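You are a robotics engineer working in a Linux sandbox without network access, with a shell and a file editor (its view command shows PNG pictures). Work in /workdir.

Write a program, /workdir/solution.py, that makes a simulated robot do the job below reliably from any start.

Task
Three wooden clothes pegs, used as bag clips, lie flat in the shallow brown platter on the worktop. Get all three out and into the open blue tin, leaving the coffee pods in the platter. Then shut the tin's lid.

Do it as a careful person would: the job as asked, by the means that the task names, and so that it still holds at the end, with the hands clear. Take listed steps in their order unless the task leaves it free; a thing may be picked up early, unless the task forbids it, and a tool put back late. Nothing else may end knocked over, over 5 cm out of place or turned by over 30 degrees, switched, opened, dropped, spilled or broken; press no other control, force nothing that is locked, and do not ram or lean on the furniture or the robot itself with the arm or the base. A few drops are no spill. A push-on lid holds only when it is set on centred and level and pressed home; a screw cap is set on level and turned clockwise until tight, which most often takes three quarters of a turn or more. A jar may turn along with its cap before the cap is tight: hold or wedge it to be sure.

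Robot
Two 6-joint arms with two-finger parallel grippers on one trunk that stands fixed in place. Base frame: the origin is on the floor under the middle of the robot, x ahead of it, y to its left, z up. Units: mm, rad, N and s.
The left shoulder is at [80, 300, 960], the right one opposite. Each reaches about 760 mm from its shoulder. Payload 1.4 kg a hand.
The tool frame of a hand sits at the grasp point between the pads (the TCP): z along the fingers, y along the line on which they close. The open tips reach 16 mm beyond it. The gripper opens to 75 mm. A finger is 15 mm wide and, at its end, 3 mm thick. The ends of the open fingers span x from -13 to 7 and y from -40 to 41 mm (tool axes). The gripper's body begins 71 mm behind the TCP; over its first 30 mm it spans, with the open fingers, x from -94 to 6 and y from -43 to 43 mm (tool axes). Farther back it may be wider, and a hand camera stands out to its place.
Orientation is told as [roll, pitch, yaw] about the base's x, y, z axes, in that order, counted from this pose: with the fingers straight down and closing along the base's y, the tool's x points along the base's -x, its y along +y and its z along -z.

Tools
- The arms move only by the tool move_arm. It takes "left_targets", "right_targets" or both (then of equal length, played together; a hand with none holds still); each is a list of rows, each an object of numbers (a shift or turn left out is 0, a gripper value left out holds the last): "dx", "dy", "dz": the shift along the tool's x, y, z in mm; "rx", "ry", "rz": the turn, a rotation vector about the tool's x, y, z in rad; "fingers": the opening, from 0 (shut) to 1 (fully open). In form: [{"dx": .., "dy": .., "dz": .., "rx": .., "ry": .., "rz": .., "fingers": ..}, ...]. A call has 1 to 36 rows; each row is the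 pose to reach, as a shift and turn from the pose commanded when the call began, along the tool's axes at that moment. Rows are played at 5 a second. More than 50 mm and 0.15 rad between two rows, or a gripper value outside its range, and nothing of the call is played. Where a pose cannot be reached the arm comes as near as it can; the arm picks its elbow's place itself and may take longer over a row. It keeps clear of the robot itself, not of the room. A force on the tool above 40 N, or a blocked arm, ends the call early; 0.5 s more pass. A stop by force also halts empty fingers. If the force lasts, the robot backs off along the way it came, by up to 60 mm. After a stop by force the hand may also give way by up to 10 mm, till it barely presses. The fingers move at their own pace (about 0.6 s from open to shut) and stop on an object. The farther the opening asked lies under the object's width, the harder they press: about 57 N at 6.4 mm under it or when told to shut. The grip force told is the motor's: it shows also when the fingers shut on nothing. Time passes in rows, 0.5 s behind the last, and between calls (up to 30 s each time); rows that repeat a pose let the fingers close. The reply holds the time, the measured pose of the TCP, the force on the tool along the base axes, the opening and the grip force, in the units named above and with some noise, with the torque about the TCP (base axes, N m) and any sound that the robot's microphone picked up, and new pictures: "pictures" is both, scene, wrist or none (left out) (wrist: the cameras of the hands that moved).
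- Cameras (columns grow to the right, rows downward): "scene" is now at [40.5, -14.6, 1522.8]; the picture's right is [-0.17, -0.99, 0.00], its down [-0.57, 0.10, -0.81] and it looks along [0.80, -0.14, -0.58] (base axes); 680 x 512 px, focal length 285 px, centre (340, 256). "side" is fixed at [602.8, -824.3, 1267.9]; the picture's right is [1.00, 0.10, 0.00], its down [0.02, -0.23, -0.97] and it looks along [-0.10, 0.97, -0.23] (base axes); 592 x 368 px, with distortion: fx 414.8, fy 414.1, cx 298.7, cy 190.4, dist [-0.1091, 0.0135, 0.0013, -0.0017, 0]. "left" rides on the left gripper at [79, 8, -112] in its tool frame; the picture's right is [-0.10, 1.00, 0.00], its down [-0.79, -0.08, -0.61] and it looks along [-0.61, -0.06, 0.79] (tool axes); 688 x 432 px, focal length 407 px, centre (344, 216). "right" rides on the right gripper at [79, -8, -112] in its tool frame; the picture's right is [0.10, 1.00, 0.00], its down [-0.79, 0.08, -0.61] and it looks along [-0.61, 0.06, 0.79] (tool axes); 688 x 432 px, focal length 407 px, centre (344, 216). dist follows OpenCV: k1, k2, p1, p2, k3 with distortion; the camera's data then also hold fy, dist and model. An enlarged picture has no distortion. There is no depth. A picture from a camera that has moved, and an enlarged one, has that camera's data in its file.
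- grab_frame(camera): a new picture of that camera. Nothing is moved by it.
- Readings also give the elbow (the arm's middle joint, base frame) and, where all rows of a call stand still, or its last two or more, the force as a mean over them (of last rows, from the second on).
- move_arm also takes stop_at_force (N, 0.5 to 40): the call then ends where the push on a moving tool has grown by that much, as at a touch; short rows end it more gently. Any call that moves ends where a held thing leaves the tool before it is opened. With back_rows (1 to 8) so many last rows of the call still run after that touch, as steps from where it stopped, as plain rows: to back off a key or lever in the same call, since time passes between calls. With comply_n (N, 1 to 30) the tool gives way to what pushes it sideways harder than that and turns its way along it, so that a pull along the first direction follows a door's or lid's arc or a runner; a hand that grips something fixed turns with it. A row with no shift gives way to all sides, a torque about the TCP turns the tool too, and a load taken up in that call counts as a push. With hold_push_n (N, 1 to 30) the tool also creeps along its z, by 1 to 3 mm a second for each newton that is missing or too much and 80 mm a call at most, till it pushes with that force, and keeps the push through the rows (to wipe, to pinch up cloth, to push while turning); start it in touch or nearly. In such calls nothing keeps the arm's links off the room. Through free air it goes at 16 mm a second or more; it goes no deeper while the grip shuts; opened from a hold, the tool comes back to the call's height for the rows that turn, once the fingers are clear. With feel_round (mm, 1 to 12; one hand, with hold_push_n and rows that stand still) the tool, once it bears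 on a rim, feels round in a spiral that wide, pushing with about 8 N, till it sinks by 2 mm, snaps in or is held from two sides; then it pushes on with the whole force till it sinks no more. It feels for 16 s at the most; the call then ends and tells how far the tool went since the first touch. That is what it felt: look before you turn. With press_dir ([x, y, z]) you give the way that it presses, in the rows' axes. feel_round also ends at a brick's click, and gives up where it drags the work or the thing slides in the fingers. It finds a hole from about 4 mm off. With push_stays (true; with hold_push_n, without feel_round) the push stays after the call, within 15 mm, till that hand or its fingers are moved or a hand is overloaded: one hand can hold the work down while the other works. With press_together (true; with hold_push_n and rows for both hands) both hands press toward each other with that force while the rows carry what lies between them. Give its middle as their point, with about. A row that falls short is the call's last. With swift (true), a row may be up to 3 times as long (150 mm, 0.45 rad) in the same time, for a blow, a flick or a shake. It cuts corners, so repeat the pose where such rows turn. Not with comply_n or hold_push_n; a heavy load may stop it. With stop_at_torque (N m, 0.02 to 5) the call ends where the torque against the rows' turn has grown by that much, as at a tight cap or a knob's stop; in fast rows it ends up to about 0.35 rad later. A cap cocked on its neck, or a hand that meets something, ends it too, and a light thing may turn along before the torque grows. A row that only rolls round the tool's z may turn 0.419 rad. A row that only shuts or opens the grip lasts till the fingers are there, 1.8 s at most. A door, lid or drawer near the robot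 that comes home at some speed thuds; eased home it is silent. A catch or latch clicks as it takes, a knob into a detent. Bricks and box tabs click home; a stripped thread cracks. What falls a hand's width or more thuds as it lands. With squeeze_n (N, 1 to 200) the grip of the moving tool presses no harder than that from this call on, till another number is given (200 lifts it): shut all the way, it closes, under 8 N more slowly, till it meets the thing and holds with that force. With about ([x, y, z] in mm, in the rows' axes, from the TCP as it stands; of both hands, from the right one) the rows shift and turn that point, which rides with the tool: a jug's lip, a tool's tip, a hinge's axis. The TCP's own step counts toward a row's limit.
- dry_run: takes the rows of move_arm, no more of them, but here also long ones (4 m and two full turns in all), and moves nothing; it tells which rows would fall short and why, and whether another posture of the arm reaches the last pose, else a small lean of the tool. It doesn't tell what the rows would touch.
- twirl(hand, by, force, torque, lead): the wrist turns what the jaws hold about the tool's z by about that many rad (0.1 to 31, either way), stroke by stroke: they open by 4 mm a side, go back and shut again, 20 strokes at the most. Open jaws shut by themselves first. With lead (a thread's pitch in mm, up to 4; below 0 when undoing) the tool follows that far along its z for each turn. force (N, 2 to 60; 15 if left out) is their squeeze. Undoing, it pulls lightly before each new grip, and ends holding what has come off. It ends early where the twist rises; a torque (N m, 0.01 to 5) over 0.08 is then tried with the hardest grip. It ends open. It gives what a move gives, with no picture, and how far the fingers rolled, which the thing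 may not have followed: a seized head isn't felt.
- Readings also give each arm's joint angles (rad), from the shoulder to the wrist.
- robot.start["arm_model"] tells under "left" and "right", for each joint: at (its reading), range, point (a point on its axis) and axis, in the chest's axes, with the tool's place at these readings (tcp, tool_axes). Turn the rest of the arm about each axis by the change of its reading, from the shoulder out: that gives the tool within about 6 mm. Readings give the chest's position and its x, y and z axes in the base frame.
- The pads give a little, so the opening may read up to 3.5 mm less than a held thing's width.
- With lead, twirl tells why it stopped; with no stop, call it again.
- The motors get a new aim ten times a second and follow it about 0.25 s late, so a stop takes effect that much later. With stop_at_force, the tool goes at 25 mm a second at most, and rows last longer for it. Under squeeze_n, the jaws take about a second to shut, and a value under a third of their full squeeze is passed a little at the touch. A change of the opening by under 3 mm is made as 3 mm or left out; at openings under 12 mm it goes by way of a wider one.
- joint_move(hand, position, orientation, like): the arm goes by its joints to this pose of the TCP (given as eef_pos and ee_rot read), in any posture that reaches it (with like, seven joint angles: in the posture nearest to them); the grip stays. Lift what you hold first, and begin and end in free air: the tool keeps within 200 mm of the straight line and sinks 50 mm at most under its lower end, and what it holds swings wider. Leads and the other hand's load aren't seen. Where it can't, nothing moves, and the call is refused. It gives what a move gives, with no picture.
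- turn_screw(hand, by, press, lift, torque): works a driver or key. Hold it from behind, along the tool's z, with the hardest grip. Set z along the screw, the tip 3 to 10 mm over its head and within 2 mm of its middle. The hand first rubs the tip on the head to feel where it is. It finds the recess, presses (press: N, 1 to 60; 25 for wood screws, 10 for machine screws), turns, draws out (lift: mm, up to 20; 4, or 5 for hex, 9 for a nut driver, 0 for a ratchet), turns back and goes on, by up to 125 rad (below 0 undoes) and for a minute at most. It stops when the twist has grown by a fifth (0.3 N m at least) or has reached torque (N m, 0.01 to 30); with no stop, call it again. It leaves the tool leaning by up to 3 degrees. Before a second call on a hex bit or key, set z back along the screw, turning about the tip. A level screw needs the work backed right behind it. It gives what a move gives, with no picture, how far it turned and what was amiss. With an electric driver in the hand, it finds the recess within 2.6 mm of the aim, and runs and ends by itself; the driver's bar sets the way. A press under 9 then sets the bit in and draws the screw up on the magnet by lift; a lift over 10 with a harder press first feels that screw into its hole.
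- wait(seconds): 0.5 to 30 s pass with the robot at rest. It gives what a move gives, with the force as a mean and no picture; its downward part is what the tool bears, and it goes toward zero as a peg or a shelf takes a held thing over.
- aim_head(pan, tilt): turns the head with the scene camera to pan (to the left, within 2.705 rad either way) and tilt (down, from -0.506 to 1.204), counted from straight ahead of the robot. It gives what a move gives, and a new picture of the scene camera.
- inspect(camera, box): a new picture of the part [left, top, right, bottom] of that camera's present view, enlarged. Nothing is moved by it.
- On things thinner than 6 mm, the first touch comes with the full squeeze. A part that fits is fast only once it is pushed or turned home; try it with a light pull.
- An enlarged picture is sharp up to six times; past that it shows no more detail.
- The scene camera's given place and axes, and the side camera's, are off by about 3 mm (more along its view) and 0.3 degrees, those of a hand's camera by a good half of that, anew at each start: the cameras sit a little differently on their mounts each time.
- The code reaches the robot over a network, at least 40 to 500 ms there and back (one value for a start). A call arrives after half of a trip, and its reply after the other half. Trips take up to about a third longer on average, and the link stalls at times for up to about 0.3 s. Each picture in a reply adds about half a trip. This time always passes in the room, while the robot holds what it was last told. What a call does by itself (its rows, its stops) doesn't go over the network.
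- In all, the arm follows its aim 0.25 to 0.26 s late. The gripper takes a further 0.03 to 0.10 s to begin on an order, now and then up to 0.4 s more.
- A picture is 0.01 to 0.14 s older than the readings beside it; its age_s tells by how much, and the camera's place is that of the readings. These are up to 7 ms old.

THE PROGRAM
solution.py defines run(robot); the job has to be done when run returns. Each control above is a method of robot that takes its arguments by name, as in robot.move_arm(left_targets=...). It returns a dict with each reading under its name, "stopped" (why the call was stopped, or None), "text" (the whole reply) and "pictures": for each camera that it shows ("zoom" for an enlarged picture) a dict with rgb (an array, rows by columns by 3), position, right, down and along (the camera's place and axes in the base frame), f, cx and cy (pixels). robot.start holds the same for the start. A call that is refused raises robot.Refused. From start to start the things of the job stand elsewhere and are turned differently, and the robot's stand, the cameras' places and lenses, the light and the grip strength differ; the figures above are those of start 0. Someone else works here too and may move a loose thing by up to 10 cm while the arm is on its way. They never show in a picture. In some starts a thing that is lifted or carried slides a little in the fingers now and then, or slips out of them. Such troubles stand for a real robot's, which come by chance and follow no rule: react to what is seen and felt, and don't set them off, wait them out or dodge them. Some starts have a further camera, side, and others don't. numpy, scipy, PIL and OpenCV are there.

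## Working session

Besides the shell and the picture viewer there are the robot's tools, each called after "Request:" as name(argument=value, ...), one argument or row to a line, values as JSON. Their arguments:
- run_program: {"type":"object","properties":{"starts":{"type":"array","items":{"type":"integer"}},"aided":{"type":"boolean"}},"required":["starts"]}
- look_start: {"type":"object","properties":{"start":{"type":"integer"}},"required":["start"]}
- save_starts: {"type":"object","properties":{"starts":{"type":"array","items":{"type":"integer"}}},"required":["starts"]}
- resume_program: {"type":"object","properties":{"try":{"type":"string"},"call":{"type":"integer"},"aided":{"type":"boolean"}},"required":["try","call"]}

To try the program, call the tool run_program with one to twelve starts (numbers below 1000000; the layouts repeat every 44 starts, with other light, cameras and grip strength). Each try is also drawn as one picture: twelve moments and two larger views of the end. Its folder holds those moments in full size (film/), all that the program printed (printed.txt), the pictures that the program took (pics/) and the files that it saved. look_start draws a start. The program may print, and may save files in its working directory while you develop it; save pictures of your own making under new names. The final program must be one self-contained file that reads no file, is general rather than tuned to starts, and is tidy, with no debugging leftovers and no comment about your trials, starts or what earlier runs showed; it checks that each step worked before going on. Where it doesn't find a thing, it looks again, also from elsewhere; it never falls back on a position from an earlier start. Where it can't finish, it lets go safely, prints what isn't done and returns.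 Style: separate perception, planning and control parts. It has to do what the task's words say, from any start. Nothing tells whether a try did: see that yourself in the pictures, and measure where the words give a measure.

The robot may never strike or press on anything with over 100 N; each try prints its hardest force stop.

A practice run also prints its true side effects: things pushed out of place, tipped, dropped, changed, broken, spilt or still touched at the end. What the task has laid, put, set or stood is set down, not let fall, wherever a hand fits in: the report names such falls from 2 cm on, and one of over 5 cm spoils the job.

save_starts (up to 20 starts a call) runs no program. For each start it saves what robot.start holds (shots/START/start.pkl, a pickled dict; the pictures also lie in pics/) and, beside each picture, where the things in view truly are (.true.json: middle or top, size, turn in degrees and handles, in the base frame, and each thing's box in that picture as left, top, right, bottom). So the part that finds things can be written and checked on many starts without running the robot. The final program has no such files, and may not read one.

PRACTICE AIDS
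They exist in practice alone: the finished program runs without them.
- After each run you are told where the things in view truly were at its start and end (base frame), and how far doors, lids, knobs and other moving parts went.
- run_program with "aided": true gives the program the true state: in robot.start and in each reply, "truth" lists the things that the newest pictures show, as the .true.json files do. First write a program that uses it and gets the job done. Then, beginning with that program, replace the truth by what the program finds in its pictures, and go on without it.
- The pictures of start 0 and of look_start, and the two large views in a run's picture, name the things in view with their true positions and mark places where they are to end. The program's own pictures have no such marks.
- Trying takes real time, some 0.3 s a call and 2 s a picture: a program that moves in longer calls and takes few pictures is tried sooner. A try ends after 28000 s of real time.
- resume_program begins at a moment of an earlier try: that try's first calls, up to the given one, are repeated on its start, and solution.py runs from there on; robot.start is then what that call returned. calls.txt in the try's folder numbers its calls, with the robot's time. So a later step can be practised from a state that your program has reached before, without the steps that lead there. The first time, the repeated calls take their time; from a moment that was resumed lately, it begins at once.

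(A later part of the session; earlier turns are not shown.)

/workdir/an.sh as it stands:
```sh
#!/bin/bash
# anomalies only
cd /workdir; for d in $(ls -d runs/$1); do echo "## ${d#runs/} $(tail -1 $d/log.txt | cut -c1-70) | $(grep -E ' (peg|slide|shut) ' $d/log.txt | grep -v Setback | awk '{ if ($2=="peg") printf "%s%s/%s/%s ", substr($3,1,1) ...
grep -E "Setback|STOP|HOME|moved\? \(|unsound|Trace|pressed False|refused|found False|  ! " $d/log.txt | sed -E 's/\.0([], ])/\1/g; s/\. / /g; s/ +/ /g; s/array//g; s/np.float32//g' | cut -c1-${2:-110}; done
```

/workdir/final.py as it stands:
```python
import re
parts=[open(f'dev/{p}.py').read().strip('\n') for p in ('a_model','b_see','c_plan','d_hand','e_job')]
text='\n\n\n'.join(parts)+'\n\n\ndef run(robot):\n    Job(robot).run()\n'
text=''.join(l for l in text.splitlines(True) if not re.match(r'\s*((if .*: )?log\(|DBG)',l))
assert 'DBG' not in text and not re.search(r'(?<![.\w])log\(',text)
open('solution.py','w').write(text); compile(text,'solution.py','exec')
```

Request:
run_program(
  starts=[207,208,209,210,211,212,213,214,216,217,218,219],
)

```text
start 207: the program ran to its end; ended at 410 s after 393 calls; force stops 0; side effects: none; picture: runs/061_start207/film.png
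truly, at the start (base frame, mm): clothes peg middle [605.0, 95.0, 891.0], turned 0.0 degrees; soda tin middle [416.0, 133.0, 937.0], turned -93.0 degrees; clothes peg middle [602.0, 55.0, 891.0], turned 0.0 degrees; clothes peg middle [634.0, 2.0, 891.0], turned 8.0 degrees; soda tin lid middle [477.0, 129.0, 1040.0], turned to 105.0 degrees (shut 0.0, open 105.0); cutlery drawer middle [600.0, 62.0, 728.0], slid to 0.0 (shut 0.0, open 368.0); sink left door middle [425.0, -278.0, 494.0], turned to 0.0 degrees (shut 0.0, open 105.0); coffee pod middle [671.0, 100.0, 897.0], turned 0.0 degrees; platter middle [660.0, 70.0, 899.0], turned 0.0 degrees; baking cupboard door middle [425.0, 412.0, 494.0], turned to 0.0 degrees (shut 0.0, open 105.0)
truly, at the end (base frame, mm): clothes peg middle [404.0, 140.0, 889.0], turned 74.0 degrees; soda tin middle [413.0, 132.0, 937.0], turned -95.0 degrees; clothes peg middle [436.0, 132.0, 890.0], turned 92.0 degrees; clothes peg middle [419.0, 123.0, 889.0], turned 82.0 degrees; soda tin lid middle [411.0, 132.0, 1000.0], turned to -0.0 degrees (shut 0.0, open 105.0); coffee maker switch middle [646.0, 460.0, 898.0], turned to -10.0 degrees (shut -10.0, open 10.0)
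truly, parts that move: soda tin lid turns from 0 (shut) to 105 (open) degrees: 105 at the start, -0 to 105 on the way, -0 at the end; cutlery drawer slides from 0 (shut) to 368 (open) mm: 0 at the start, 0 to 0 on the way, 0 at the end; sink left door turns from 0 (shut) to 105 (open) degrees: 0 at the start, 0 to 0 on the way, 0 at the end; baking cupboard door turns from 0 (shut) to 105 (open) degrees: 0 at the start, 0 to 0 on the way, 0 at the end; coffee maker switch turns from -10 (shut) to 10 (open) degrees: -10 at the start, -10 to -10 on the way, -10 at the end; pod machine lid turns from 0 (shut) to 100 (open) degrees: -0 at the start, -0 to -0 on the way, -0 at the end; pod coffee machine cup key slides from 0 (shut) to 3 (open) mm: -0 at the start, -0 to -0 on the way, -0 at the end; kettle lid turns from 0 (shut) to 82 (open) degrees: -0 at the start, -0 to -0 on the way, -0 at the end

start 208: the program ran to its end; ended at 452 s after 357 calls; force stops 0; side effects: none; picture: runs/061_start208/film.png
truly, at the start (base frame, mm): clothes peg middle [605.0, 95.0, 891.0], turned 0.0 degrees; soda tin middle [438.0, 172.0, 937.0], turned -75.0 degrees; clothes peg middle [602.0, 55.0, 891.0], turned 0.0 degrees; clothes peg middle [634.0, 2.0, 891.0], turned 8.0 degrees; soda tin lid middle [497.0, 188.0, 1040.0], turned to 105.0 degrees (shut 0.0, open 105.0); coffee maker switch middle [646.0, 460.0, 898.0], turned to -10.0 degrees (shut -10.0, open 10.0); sink left door middle [425.0, -278.0, 494.0], turned to 0.0 degrees (shut 0.0, open 105.0); cutlery drawer middle [600.0, 62.0, 728.0], slid to 0.0 (shut 0.0, open 368.0); coffee pod middle [671.0, 100.0, 897.0], turned 0.0 degrees; platter middle [660.0, 70.0, 899.0], turned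 0.0 degrees; baking cupboard door middle [425.0, 412.0, 494.0], turned to 0.0 degrees (shut 0.0, open 105.0)
truly, at the end (base frame, mm): clothes peg middle [450.0, 177.0, 890.0], turned -72.0 degrees; soda tin middle [437.0, 171.0, 937.0], turned -75.0 degrees; clothes peg middle [461.0, 183.0, 889.0], turned -72.0 degrees; clothes peg middle [432.0, 175.0, 890.0], turned -71.0 degrees; soda tin lid middle [435.0, 171.0, 1000.0], turned to -0.0 degrees (shut 0.0, open 105.0); coffee maker switch middle [646.0, 460.0, 898.0], turned to -10.0 degrees (shut -10.0, open 10.0)
truly, parts that move: soda tin lid turns from 0 (shut) to 105 (open) degrees: 105 at the start, -0 to 105 on the way, -0 at the end; coffee maker switch turns from -10 (shut) to 10 (open) degrees: -10 at the start, -10 to -10 on the way, -10 at the end; sink left door turns from 0 (shut) to 105 (open) degrees: 0 at the start, 0 to 0 on the way, 0 at the end; cutlery drawer slides from 0 (shut) to 368 (open) mm: 0 at the start, 0 to 0 on the way, 0 at the end; baking cupboard door turns from 0 (shut) to 105 (open) degrees: 0 at the start, 0 to 0 on the way, 0 at the end; pod machine lid turns from 0 (shut) to 100 (open) degrees: -0 at the start, -0 to -0 on the way, -0 at the end; kettle lid turns from 0 (shut) to 82 (open) degrees: -0 at the start, -0 to -0 on the way, -0 at the end; pod coffee machine cup key slides from 0 (shut) to 3 (open) mm: -0 at the start, -0 to -0 on the way, -0 at the end

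start 209: the program ran to its end; ended at 408 s after 355 calls; force stops 0; side effects: none; picture: runs/061_start209/film.png
truly, at the start (base frame, mm): clothes peg middle [555.0, 45.0, 891.0], turned 0.0 degrees; soda tin middle [396.0, 164.0, 937.0], turned 7.0 degrees; clothes peg middle [552.0, 5.0, 891.0], turned 0.0 degrees; clothes peg middle [584.0, -48.0, 891.0], turned 8.0 degrees; soda tin lid middle [388.0, 224.0, 1040.0], turned to 105.0 degrees (shut 0.0, open 105.0); sink left door middle [375.0, -328.0, 494.0], turned to 0.0 degrees (shut 0.0, open 105.0); baking cupboard door middle [375.0, 362.0, 494.0], turned to 0.0 degrees (shut 0.0, open 105.0); coffee pod middle [621.0, 50.0, 897.0], turned 0.0 degrees; coffee jug middle [651.0, 462.0, 1010.0], turned 150.0 degrees; cutlery drawer middle [550.0, 12.0, 728.0], slid to 0.0 (shut 0.0, open 368.0); platter middle [610.0, 20.0, 899.0], turned 0.0 degrees; wooden board middle [710.0, -215.0, 887.0], turned -3.0 degrees; coffee pod middle [667.0, 50.0, 897.0], turned 0.0 degrees
truly, at the end (base frame, mm): clothes peg middle [384.0, 194.0, 889.0], turned 10.0 degrees; soda tin middle [396.0, 164.0, 937.0], turned 7.0 degrees; clothes peg middle [390.0, 181.0, 890.0], turned 13.0 degrees; clothes peg middle [390.0, 163.0, 890.0], turned 5.0 degrees; soda tin lid middle [396.0, 162.0, 1000.0], turned to -0.0 degrees (shut 0.0, open 105.0); coffee maker switch middle [596.0, 410.0, 898.0], turned to -10.0 degrees (shut -10.0, open 10.0); coffee jug middle [651.0, 462.0, 1010.0], turned 150.0 degrees
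truly, parts that move: soda tin lid turns from 0 (shut) to 105 (open) degrees: 105 at the start, -0 to 105 on the way, -0 at the end; sink left door turns from 0 (shut) to 105 (open) degrees: 0 at the start, 0 to 0 on the way, 0 at the end; baking cupboard door turns from 0 (shut) to 105 (open) degrees: 0 at the start, 0 to 0 on the way, 0 at the end; cutlery drawer slides from 0 (shut) to 368 (open) mm: 0 at the start, 0 to 0 on the way, 0 at the end; coffee maker switch turns from -10 (shut) to 10 (open) degrees: -10 at the start, -10 to -10 on the way, -10 at the end; pod machine lid turns from 0 (shut) to 100 (open) degrees: -0 at the start, -0 to -0 on the way, -0 at the end; kettle lid turns from 0 (shut) to 82 (open) degrees: -0 at the start, -0 to -0 on the way, -0 at the end; pod coffee machine cup key slides from 0 (shut) to 3 (open) mm: -0 at the start, -0 to -0 on the way, -0 at the end

start 210: the program ran to its end; ended at 386 s after 344 calls; force stops 0; side effects: none; picture: runs/061_start210/film.png
truly, at the start (base frame, mm): clothes peg middle [555.0, -55.0, 891.0], turned 0.0 degrees; soda tin middle [393.0, 146.0, 937.0], turned -93.0 degrees; clothes peg middle [552.0, -95.0, 891.0], turned 0.0 degrees; clothes peg middle [584.0, -148.0, 891.0], turned 8.0 degrees; soda tin lid middle [454.0, 143.0, 1040.0], turned to 105.0 degrees (shut 0.0, open 105.0); coffee maker switch middle [596.0, 310.0, 898.0], turned to -10.0 degrees (shut -10.0, open 10.0); cutlery drawer middle [550.0, -88.0, 728.0], slid to 0.0 (shut 0.0, open 368.0); platter middle [610.0, -80.0, 899.0], turned 0.0 degrees; coffee jug middle [651.0, 362.0, 1010.0], turned 150.0 degrees; coffee pad middle [650.0, 500.0, 899.0], turned 0.0 degrees; baking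 cupboard door middle [375.0, 262.0, 494.0], turned to 0.0 degrees (shut 0.0, open 105.0); coffee pod middle [650.0, -100.0, 897.0], turned 0.0 degrees; coffee pod middle [621.0, -50.0, 897.0], turned 0.0 degrees; wooden board middle [710.0, -315.0, 887.0], turned -3.0 degrees; sink left door middle [375.0, -428.0, 494.0], turned to 0.0 degrees (shut 0.0, open 105.0); coffee pod middle [667.0, -50.0, 897.0], turned 0.0 degrees
truly, at the end (base frame, mm): clothes peg middle [394.0, 147.0, 889.0], turned -103.0 degrees; soda tin middle [394.0, 145.0, 937.0], turned -92.0 degrees; clothes peg middle [414.0, 136.0, 890.0], turned 84.0 degrees; clothes peg middle [366.0, 143.0, 890.0], turned -95.0 degrees; soda tin lid middle [392.0, 145.0, 1000.0], turned to -0.0 degrees (shut 0.0, open 105.0); coffee maker switch middle [596.0, 310.0, 898.0], turned to -10.0 degrees (shut -10.0, open 10.0); coffee jug middle [651.0, 362.0, 1010.0], turned 150.0 degrees; coffee pad middle [650.0, 500.0, 899.0], turned 0.0 degrees
truly, parts that move: soda tin lid turns from 0 (shut) to 105 (open) degrees: 105 at the start, -0 to 105 on the way, -0 at the end; coffee maker switch turns from -10 (shut) to 10 (open) degrees: -10 at the start, -10 to -10 on the way, -10 at the end; cutlery drawer slides from 0 (shut) to 368 (open) mm: 0 at the start, 0 to 0 on the way, 0 at the end; baking cupboard door turns from 0 (shut) to 105 (open) degrees: 0 at the start, 0 to 0 on the way, 0 at the end; sink left door turns from 0 (shut) to 105 (open) degrees: 0 at the start, 0 to 0 on the way, 0 at the end; pod machine lid turns from 0 (shut) to 100 (open) degrees: -0 at the start, -0 to -0 on the way, -0 at the end; pod coffee machine cup key slides from 0 (shut) to 3 (open) mm: -0 at the start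, -0 to -0 on the way, -0 at the end; kettle lid turns from 0 (shut) to 82 (open) degrees: -0 at the start, -0 to -0 on the way, -0 at the end

start 211: the program ran to its end; ended at 340 s after 330 calls; force stops 0; side effects: none; picture: runs/061_start211/film.png
truly, at the start (base frame, mm): clothes peg middle [605.0, -5.0, 891.0], turned 0.0 degrees; soda tin middle [435.0, 154.0, 937.0], turned -90.0 degrees; clothes peg middle [602.0, -45.0, 891.0], turned 0.0 degrees; clothes peg middle [634.0, -98.0, 891.0], turned 8.0 degrees; soda tin lid middle [496.0, 153.0, 1040.0], turned to 105.0 degrees (shut 0.0, open 105.0); coffee maker switch middle [646.0, 360.0, 898.0], turned to -10.0 degrees (shut -10.0, open 10.0); baking cupboard door middle [425.0, 312.0, 494.0], turned to 0.0 degrees (shut 0.0, open 105.0); sink left door middle [425.0, -378.0, 494.0], turned to 0.0 degrees (shut 0.0, open 105.0); cutlery drawer middle [600.0, -38.0, 728.0], slid to 0.0 (shut 0.0, open 368.0); coffee jug middle [701.0, 412.0, 1010.0], turned 150.0 degrees; platter middle [660.0, -30.0, 899.0], turned 0.0 degrees
truly, at the end (base frame, mm): clothes peg middle [423.0, 156.0, 890.0], turned 87.0 degrees; soda tin middle [435.0, 153.0, 937.0], turned -90.0 degrees; clothes peg middle [459.0, 147.0, 889.0], turned 78.0 degrees; clothes peg middle [436.0, 153.0, 890.0], turned -94.0 degrees; soda tin lid middle [434.0, 153.0, 1000.0], turned to -0.0 degrees (shut 0.0, open 105.0); coffee maker switch middle [646.0, 360.0, 898.0], turned to -10.0 degrees (shut -10.0, open 10.0)
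truly, parts that move: soda tin lid turns from 0 (shut) to 105 (open) degrees: 105 at the start, -0 to 105 on the way, -0 at the end; coffee maker switch turns from -10 (shut) to 10 (open) degrees: -10 at the start, -10 to -10 on the way, -10 at the end; baking cupboard door turns from 0 (shut) to 105 (open) degrees: 0 at the start, 0 to 0 on the way, 0 at the end; sink left door turns from 0 (shut) to 105 (open) degrees: 0 at the start, 0 to 0 on the way, 0 at the end; cutlery drawer slides from 0 (shut) to 368 (open) mm: 0 at the start, 0 to 0 on the way, 0 at the end; pod machine lid turns from 0 (shut) to 100 (open) degrees: -0 at the start, -0 to -0 on the way, -0 at the end; kettle lid turns from 0 (shut) to 82 (open) degrees: -0 at the start, -0 to -0 on the way, -0 at the end; pod coffee machine cup key slides from 0 (shut) to 3 (open) mm: -0 at the start, -0 to -0 on the way, -0 at the end

start 212: the program ran to its end; ended at 426 s after 364 calls; force stops 0; side effects: none; picture: runs/061_start212/film.png
truly, at the start (base frame, mm): clothes peg middle [707.0, -290.0, 891.0], turned -45.0 degrees; soda tin middle [598.0, -141.0, 937.0], turned 34.0 degrees; clothes peg middle [677.0, -316.0, 891.0], turned -45.0 degrees; clothes peg middle [662.0, -376.0, 891.0], turned -37.0 degrees; soda tin lid middle [565.0, -91.0, 1040.0], turned to 105.0 degrees (shut 0.0, open 105.0); cutlery drawer middle [681.0, -310.0, 728.0], slid to 0.0 (shut 0.0, open 368.0); sink left door middle [316.0, -426.0, 494.0], turned to 0.0 degrees (shut 0.0, open 105.0); platter middle [728.0, -346.0, 899.0], turned -45.0 degrees; wooden board middle [633.0, -583.0, 887.0], turned -48.0 degrees; coffee pod middle [742.0, -389.0, 897.0], turned -45.0 degrees
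truly, at the end (base frame, mm): clothes peg middle [575.0, -116.0, 890.0], turned 33.0 degrees; soda tin middle [600.0, -141.0, 937.0], turned 32.0 degrees; clothes peg middle [596.0, -142.0, 890.0], turned 17.0 degrees; clothes peg middle [600.0, -126.0, 898.0], turned 55.0 degrees; soda tin lid middle [600.0, -142.0, 1000.0], turned to -0.0 degrees (shut 0.0, open 105.0)
truly, parts that move: soda tin lid turns from 0 (shut) to 105 (open) degrees: 105 at the start, -0 to 105 on the way, -0 at the end; cutlery drawer slides from 0 (shut) to 368 (open) mm: 0 at the start, 0 to 0 on the way, 0 at the end; sink left door turns from 0 (shut) to 105 (open) degrees: 0 at the start, 0 to 0 on the way, 0 at the end; pod machine lid turns from 0 (shut) to 100 (open) degrees: -0 at the start, -0 to -0 on the way, -0 at the end; coffee maker switch turns from -10 (shut) to 10 (open) degrees: -10 at the start, -10 to -10 on the way, -10 at the end; kettle lid turns from 0 (shut) to 82 (open) degrees: -0 at the start, -0 to -0 on the way, -0 at the end

start 213: the program ran to its end; ended at 320 s after 305 calls; force stops 0; side effects: none; picture: runs/061_start213/film.png
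truly, at the start (base frame, mm): clothes peg middle [605.0, -5.0, 891.0], turned 0.0 degrees; soda tin middle [483.0, 206.0, 937.0], turned -66.0 degrees; clothes peg middle [602.0, -45.0, 891.0], turned 0.0 degrees; clothes peg middle [634.0, -98.0, 891.0], turned 8.0 degrees; soda tin lid middle [539.0, 230.0, 1040.0], turned to 105.0 degrees (shut 0.0, open 105.0); coffee maker switch middle [646.0, 360.0, 898.0], turned to -10.0 degrees (shut -10.0, open 10.0); baking cupboard door middle [425.0, 312.0, 494.0], turned to 0.0 degrees (shut 0.0, open 105.0); sink left door middle [425.0, -378.0, 494.0], turned to 0.0 degrees (shut 0.0, open 105.0); cutlery drawer middle [600.0, -38.0, 728.0], slid to 0.0 (shut 0.0, open 368.0); coffee jug middle [701.0, 412.0, 1010.0], turned 150.0 degrees; platter middle [660.0, -30.0, 899.0], turned 0.0 degrees
truly, at the end (base frame, mm): clothes peg middle [499.0, 222.0, 889.0], turned -68.0 degrees; soda tin middle [483.0, 206.0, 937.0], turned -66.0 degrees; clothes peg middle [482.0, 207.0, 889.0], turned -64.0 degrees; clothes peg middle [463.0, 190.0, 890.0], turned -59.0 degrees; soda tin lid middle [482.0, 205.0, 1000.0], turned to -0.0 degrees (shut 0.0, open 105.0); coffee maker switch middle [646.0, 360.0, 898.0], turned to -10.0 degrees (shut -10.0, open 10.0)
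truly, parts that move: soda tin lid turns from 0 (shut) to 105 (open) degrees: 105 at the start, -0 to 105 on the way, -0 at the end; coffee maker switch turns from -10 (shut) to 10 (open) degrees: -10 at the start, -10 to -10 on the way, -10 at the end; baking cupboard door turns from 0 (shut) to 105 (open) degrees: 0 at the start, 0 to 0 on the way, 0 at the end; sink left door turns from 0 (shut) to 105 (open) degrees: 0 at the start, 0 to 0 on the way, 0 at the end; cutlery drawer slides from 0 (shut) to 368 (open) mm: 0 at the start, 0 to 0 on the way, 0 at the end; pod machine lid turns from 0 (shut) to 100 (open) degrees: -0 at the start, -0 to -0 on the way, -0 at the end; pod coffee machine cup key slides from 0 (shut) to 3 (open) mm: -0 at the start, -0 to -0 on the way, -0 at the end; kettle lid turns from 0 (shut) to 82 (open) degrees: -0 at the start, -0 to -0 on the way, -0 at the end

start 214: the program ran to its end; ended at 409 s after 362 calls; force stops 0; side effects: none; picture: runs/061_start214/film.png
truly, at the start (base frame, mm): clothes peg middle [605.0, -55.0, 891.0], turned 0.0 degrees; soda tin middle [490.0, 163.0, 937.0], turned -51.0 degrees; clothes peg middle [602.0, -95.0, 891.0], turned 0.0 degrees; clothes peg middle [634.0, -148.0, 891.0], turned 8.0 degrees; soda tin lid middle [538.0, 201.0, 1040.0], turned to 105.0 degrees (shut 0.0, open 105.0); cutlery drawer middle [600.0, -88.0, 728.0], slid to 0.0 (shut 0.0, open 368.0); baking cupboard door middle [425.0, 262.0, 494.0], turned to 0.0 degrees (shut 0.0, open 105.0); platter middle [660.0, -80.0, 899.0], turned 0.0 degrees; coffee jug middle [701.0, 362.0, 1010.0], turned 150.0 degrees; sink left door middle [425.0, -428.0, 494.0], turned to 0.0 degrees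 (shut 0.0, open 105.0); coffee pod middle [700.0, -100.0, 897.0], turned 0.0 degrees; coffee pod middle [671.0, -50.0, 897.0], turned 0.0 degrees; coffee pad middle [700.0, 500.0, 899.0], turned 0.0 degrees
truly, at the end (base frame, mm): clothes peg middle [476.0, 162.0, 889.0], turned -25.0 degrees; soda tin middle [484.0, 162.0, 937.0], turned -51.0 degrees; clothes peg middle [488.0, 166.0, 899.0], turned -69.0 degrees; clothes peg middle [506.0, 171.0, 890.0], turned -57.0 degrees; soda tin lid middle [483.0, 161.0, 1000.0], turned to -0.0 degrees (shut 0.0, open 105.0); coffee maker switch middle [646.0, 310.0, 898.0], turned to -10.0 degrees (shut -10.0, open 10.0)
truly, parts that move: soda tin lid turns from 0 (shut) to 105 (open) degrees: 105 at the start, -0 to 105 on the way, -0 at the end; cutlery drawer slides from 0 (shut) to 368 (open) mm: 0 at the start, 0 to 0 on the way, 0 at the end; baking cupboard door turns from 0 (shut) to 105 (open) degrees: 0 at the start, 0 to 0 on the way, 0 at the end; sink left door turns from 0 (shut) to 105 (open) degrees: 0 at the start, 0 to 0 on the way, 0 at the end; coffee maker switch turns from -10 (shut) to 10 (open) degrees: -10 at the start, -10 to -10 on the way, -10 at the end; pod machine lid turns from 0 (shut) to 100 (open) degrees: -0 at the start, -0 to -0 on the way, -0 at the end; kettle lid turns from 0 (shut) to 82 (open) degrees: -0 at the start, -0 to -0 on the way, -0 at the end; pod coffee machine cup key slides from 0 (shut) to 3 (open) mm: -0 at the start, -0 to -0 on the way, -0 at the end

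start 216: the program ran to its end; ended at 414 s after 346 calls; force stops 0; side effects: none; picture: runs/061_start216/film.png
truly, at the start (base frame, mm): clothes peg middle [605.0, -5.0, 891.0], turned 0.0 degrees; soda tin middle [461.0, 197.0, 937.0], turned 72.0 degrees; clothes peg middle [602.0, -45.0, 891.0], turned 0.0 degrees; clothes peg middle [634.0, -98.0, 891.0], turned 8.0 degrees; soda tin lid middle [403.0, 215.0, 1040.0], turned to 105.0 degrees (shut 0.0, open 105.0); coffee maker switch middle [646.0, 360.0, 898.0], turned to -10.0 degrees (shut -10.0, open 10.0); sink left door middle [425.0, -378.0, 494.0], turned to 0.0 degrees (shut 0.0, open 105.0); baking cupboard door middle [425.0, 312.0, 494.0], turned to 0.0 degrees (shut 0.0, open 105.0); cutlery drawer middle [600.0, -38.0, 728.0], slid to 0.0 (shut 0.0, open 368.0); coffee jug middle [701.0, 412.0, 1010.0], turned 150.0 degrees; coffee pad middle [700.0, 550.0, 899.0], turned 0.0 degrees; platter middle [660.0, -30.0, 899.0], turned 0.0 degrees
truly, at the end (base frame, mm): clothes peg middle [433.0, 193.0, 890.0], turned -114.0 degrees; soda tin middle [455.0, 187.0, 937.0], turned 76.0 degrees; clothes peg middle [461.0, 186.0, 889.0], turned -91.0 degrees; clothes peg middle [481.0, 185.0, 889.0], turned 81.0 degrees; soda tin lid middle [456.0, 186.0, 1000.0], turned to -0.0 degrees (shut 0.0, open 105.0); coffee maker switch middle [646.0, 360.0, 898.0], turned to -10.0 degrees (shut -10.0, open 10.0)
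truly, parts that move: soda tin lid turns from 0 (shut) to 105 (open) degrees: 105 at the start, -0 to 105 on the way, -0 at the end; coffee maker switch turns from -10 (shut) to 10 (open) degrees: -10 at the start, -10 to -10 on the way, -10 at the end; sink left door turns from 0 (shut) to 105 (open) degrees: 0 at the start, 0 to 0 on the way, 0 at the end; baking cupboard door turns from 0 (shut) to 105 (open) degrees: 0 at the start, 0 to 0 on the way, 0 at the end; cutlery drawer slides from 0 (shut) to 368 (open) mm: 0 at the start, 0 to 0 on the way, 0 at the end; pod machine lid turns from 0 (shut) to 100 (open) degrees: -0 at the start, -0 to -0 on the way, -0 at the end; pod coffee machine cup key slides from 0 (shut) to 3 (open) mm: -0 at the start, -0 to -0 on the way, -0 at the end; kettle lid turns from 0 (shut) to 82 (open) degrees: -0 at the start, -0 to -0 on the way, -0 at the end

start 217: the program ran to its end; ended at 405 s after 357 calls; force stops 0; side effects: none; picture: runs/061_start217/film.png
truly, at the start (base frame, mm): clothes peg middle [605.0, 95.0, 891.0], turned 0.0 degrees; soda tin middle [439.0, 181.0, 937.0], turned -98.0 degrees; clothes peg middle [602.0, 55.0, 891.0], turned 0.0 degrees; clothes peg middle [634.0, 2.0, 891.0], turned 8.0 degrees; soda tin lid middle [499.0, 173.0, 1040.0], turned to 105.0 degrees (shut 0.0, open 105.0); coffee maker switch middle [646.0, 460.0, 898.0], turned to -10.0 degrees (shut -10.0, open 10.0); sink left door middle [425.0, -278.0, 494.0], turned to 0.0 degrees (shut 0.0, open 105.0); cutlery drawer middle [600.0, 62.0, 728.0], slid to 0.0 (shut 0.0, open 368.0); coffee pod middle [671.0, 100.0, 897.0], turned 0.0 degrees; platter middle [660.0, 70.0, 899.0], turned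 0.0 degrees; baking cupboard door middle [425.0, 412.0, 494.0], turned to 0.0 degrees (shut 0.0, open 105.0)
truly, at the end (base frame, mm): clothes peg middle [436.0, 182.0, 889.0], turned -95.0 degrees; soda tin middle [440.0, 183.0, 937.0], turned -96.0 degrees; clothes peg middle [460.0, 185.0, 899.0], turned -77.0 degrees; clothes peg middle [462.0, 173.0, 889.0], turned 82.0 degrees; soda tin lid middle [438.0, 183.0, 1000.0], turned to -0.0 degrees (shut 0.0, open 105.0); coffee maker switch middle [646.0, 460.0, 898.0], turned to -10.0 degrees (shut -10.0, open 10.0)
truly, parts that move: soda tin lid turns from 0 (shut) to 105 (open) degrees: 105 at the start, -0 to 105 on the way, -0 at the end; coffee maker switch turns from -10 (shut) to 10 (open) degrees: -10 at the start, -10 to -10 on the way, -10 at the end; sink left door turns from 0 (shut) to 105 (open) degrees: 0 at the start, 0 to 0 on the way, 0 at the end; cutlery drawer slides from 0 (shut) to 368 (open) mm: 0 at the start, 0 to 0 on the way, 0 at the end; baking cupboard door turns from 0 (shut) to 105 (open) degrees: 0 at the start, 0 to 0 on the way, 0 at the end; pod machine lid turns from 0 (shut) to 100 (open) degrees: -0 at the start, -0 to -0 on the way, -0 at the end; kettle lid turns from 0 (shut) to 82 (open) degrees: -0 at the start, -0 to -0 on the way, -0 at the end; pod coffee machine cup key slides from 0 (shut) to 3 (open) mm: -0 at the start, -0 to -0 on the way, -0 at the end

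start 218: the program ran to its end; ended at 384 s after 364 calls; force stops 0; side effects: none; picture: runs/061_start218/film.png
truly, at the start (base frame, mm): clothes peg middle [605.0, 45.0, 891.0], turned 0.0 degrees; soda tin middle [475.0, 225.0, 937.0], turned -179.0 degrees; clothes peg middle [602.0, 5.0, 891.0], turned 0.0 degrees; clothes peg middle [634.0, -48.0, 891.0], turned 8.0 degrees; soda tin lid middle [476.0, 164.0, 1040.0], turned to 105.0 degrees (shut 0.0, open 105.0); coffee maker switch middle [646.0, 410.0, 898.0], turned to -10.0 degrees (shut -10.0, open 10.0); sink left door middle [425.0, -328.0, 494.0], turned to 0.0 degrees (shut 0.0, open 105.0); baking cupboard door middle [425.0, 362.0, 494.0], turned to 0.0 degrees (shut 0.0, open 105.0); cutlery drawer middle [600.0, 12.0, 728.0], slid to 0.0 (shut 0.0, open 368.0); coffee pod middle [671.0, 50.0, 897.0], turned 0.0 degrees
truly, at the end (base frame, mm): clothes peg middle [469.0, 224.0, 889.0], turned 1.0 degrees; soda tin middle [475.0, 225.0, 937.0], turned -179.0 degrees; clothes peg middle [473.0, 245.0, 890.0], turned -2.0 degrees; clothes peg middle [482.0, 223.0, 899.0], turned -2.0 degrees; soda tin lid middle [475.0, 227.0, 1000.0], turned to -0.0 degrees (shut 0.0, open 105.0); coffee maker switch middle [646.0, 410.0, 898.0], turned to -10.0 degrees (shut -10.0, open 10.0)
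truly, parts that move: soda tin lid turns from 0 (shut) to 105 (open) degrees: 105 at the start, -0 to 105 on the way, -0 at the end; coffee maker switch turns from -10 (shut) to 10 (open) degrees: -10 at the start, -10 to -10 on the way, -10 at the end; sink left door turns from 0 (shut) to 105 (open) degrees: 0 at the start, 0 to 0 on the way, 0 at the end; baking cupboard door turns from 0 (shut) to 105 (open) degrees: 0 at the start, 0 to 0 on the way, 0 at the end; cutlery drawer slides from 0 (shut) to 368 (open) mm: 0 at the start, 0 to 0 on the way, 0 at the end; pod machine lid turns from 0 (shut) to 100 (open) degrees: -0 at the start, -0 to -0 on the way, -0 at the end; kettle lid turns from 0 (shut) to 82 (open) degrees: -0 at the start, -0 to -0 on the way, -0 at the end; pod coffee machine cup key slides from 0 (shut) to 3 (open) mm: -0 at the start, -0 to -0 on the way, -0 at the end

start 219: the program ran to its end; ended at 433 s after 368 calls; force stops 0; side effects: none; picture: runs/061_start219/film.png
truly, at the start (base frame, mm): clothes peg middle [605.0, 45.0, 891.0], turned 0.0 degrees; soda tin middle [426.0, 251.0, 937.0], turned -44.0 degrees; clothes peg middle [602.0, 5.0, 891.0], turned 0.0 degrees; clothes peg middle [634.0, -48.0, 891.0], turned 8.0 degrees; soda tin lid middle [468.0, 295.0, 1040.0], turned to 105.0 degrees (shut 0.0, open 105.0); sink left door middle [425.0, -328.0, 494.0], turned to 0.0 degrees (shut 0.0, open 105.0); baking cupboard door middle [425.0, 362.0, 494.0], turned to 0.0 degrees (shut 0.0, open 105.0); coffee jug middle [701.0, 462.0, 1010.0], turned 150.0 degrees
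truly, at the end (base frame, mm): clothes peg middle [401.0, 235.0, 889.0], turned -42.0 degrees; soda tin middle [425.0, 252.0, 937.0], turned -43.0 degrees; clothes peg middle [426.0, 258.0, 889.0], turned -42.0 degrees; clothes peg middle [432.0, 249.0, 899.0], turned -40.0 degrees; soda tin lid middle [424.0, 251.0, 1000.0], turned to -0.0 degrees (shut 0.0, open 105.0); coffee maker switch middle [646.0, 410.0, 898.0], turned to -10.0 degrees (shut -10.0, open 10.0)
truly, parts that move: soda tin lid turns from 0 (shut) to 105 (open) degrees: 105 at the start, -0 to 105 on the way, -0 at the end; sink left door turns from 0 (shut) to 105 (open) degrees: 0 at the start, 0 to 0 on the way, 0 at the end; baking cupboard door turns from 0 (shut) to 105 (open) degrees: 0 at the start, 0 to 0 on the way, 0 at the end; coffee maker switch turns from -10 (shut) to 10 (open) degrees: -10 at the start, -10 to -10 on the way, -10 at the end; pod machine lid turns from 0 (shut) to 100 (open) degrees: -0 at the start, -0 to -0 on the way, -0 at the end; cutlery drawer slides from 0 (shut) to 368 (open) mm: 0 at the start, 0 to 0 on the way, 0 at the end; kettle lid turns from 0 (shut) to 82 (open) degrees: -0 at the start, -0 to -0 on the way, -0 at the end
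```

```bash
cd /workdir && ./an.sh '061*' 130 | grep -v "out of reach, appr"; python3 final.py && python3 lint.py && cp solution.py final_v062.py && wc -l solution.py && grep -nE "open\(|pickle|DBG|truth|import " solution.py; tail -5 solution.py
```

```text
## 061_start207 407 The pegs are in the tin and its lid is shut. | l6/77/31 l14/96/34 r176/232/42 Ll19 
## 061_start208 449 The pegs are in the tin and its lid is shut. | l7/58/30 l0/82/36 l4/82/36 Ll16 
## 061_start209 405 The pegs are in the tin and its lid is shut. | l6/56/28 l0/67/28 l0/67/28 Ll4 
## 061_start210 383 The pegs are in the tin and its lid is shut. | l1/91/36 l0/92/38 l121/62/31 Ll28 
## 061_start211 338 The pegs are in the tin and its lid is shut. | l0/92/36 l0/99/38 l137/63/32 Ll25 
## 061_start212 423 The pegs are in the tin and its lid is shut. | r5/262/42 r12/241/41 r1/250/39 Lr74 
## 061_start213 318 The pegs are in the tin and its lid is shut. | l1/69/33 l0/79/36 l86/64/31 Ll16 
## 061_start214 407 The pegs are in the tin and its lid is shut. | l2/59/31 l19/185/39 l39/179/38 r1/402/110 St Ll9 
31 moved? (([ 51.8, -35 ]), 14, 105) [1823, 0, 7346]
31 Setback: the tin has been moved
33 moved? (([ 22.6, -16 ]), 6, 105) [818, 0, 4014]
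33 Setback: the tin has been moved
## 061_start216 412 The pegs are in the tin and its lid is shut. | l2/104/33 l1/123/38 l69/59/30 Ll6 
## 061_start217 402 The pegs are in the tin and its lid is shut. | l6/75/35 l23/132/41 l0/179/53 Ll71 
## 061_start218 382 The pegs are in the tin and its lid is shut. | l17/53/29 l0/75/33 l0/73/33 l120/58/30 Ll6 
68 Setback: the fingers did not get the peg
## 061_start219 431 The pegs are in the tin and its lid is shut. | l11/53/29 l0/71/33 l0/70/33 l25/77/31 St Ll9 
38 moved? (([84.4, 49.7]), 13, 105) [1945, 0, 12878]
38 Setback: the tin has been moved
unused ['__init__']
undefined set()
[]
1985 solution.py
7:from collections import Counter
8:from dataclasses import dataclass, field, replace
9:from itertools import accumulate, takewhile
11:import cv2
12:import numpy as np
13:from scipy import ndimage, optimize
14:from scipy.spatial.transform import Rotation
        print("Not done: " + "; ".join(undone) if undone else "The pegs are in the tin and its lid is shut.")


def run(robot):
    Job(robot).run()
```

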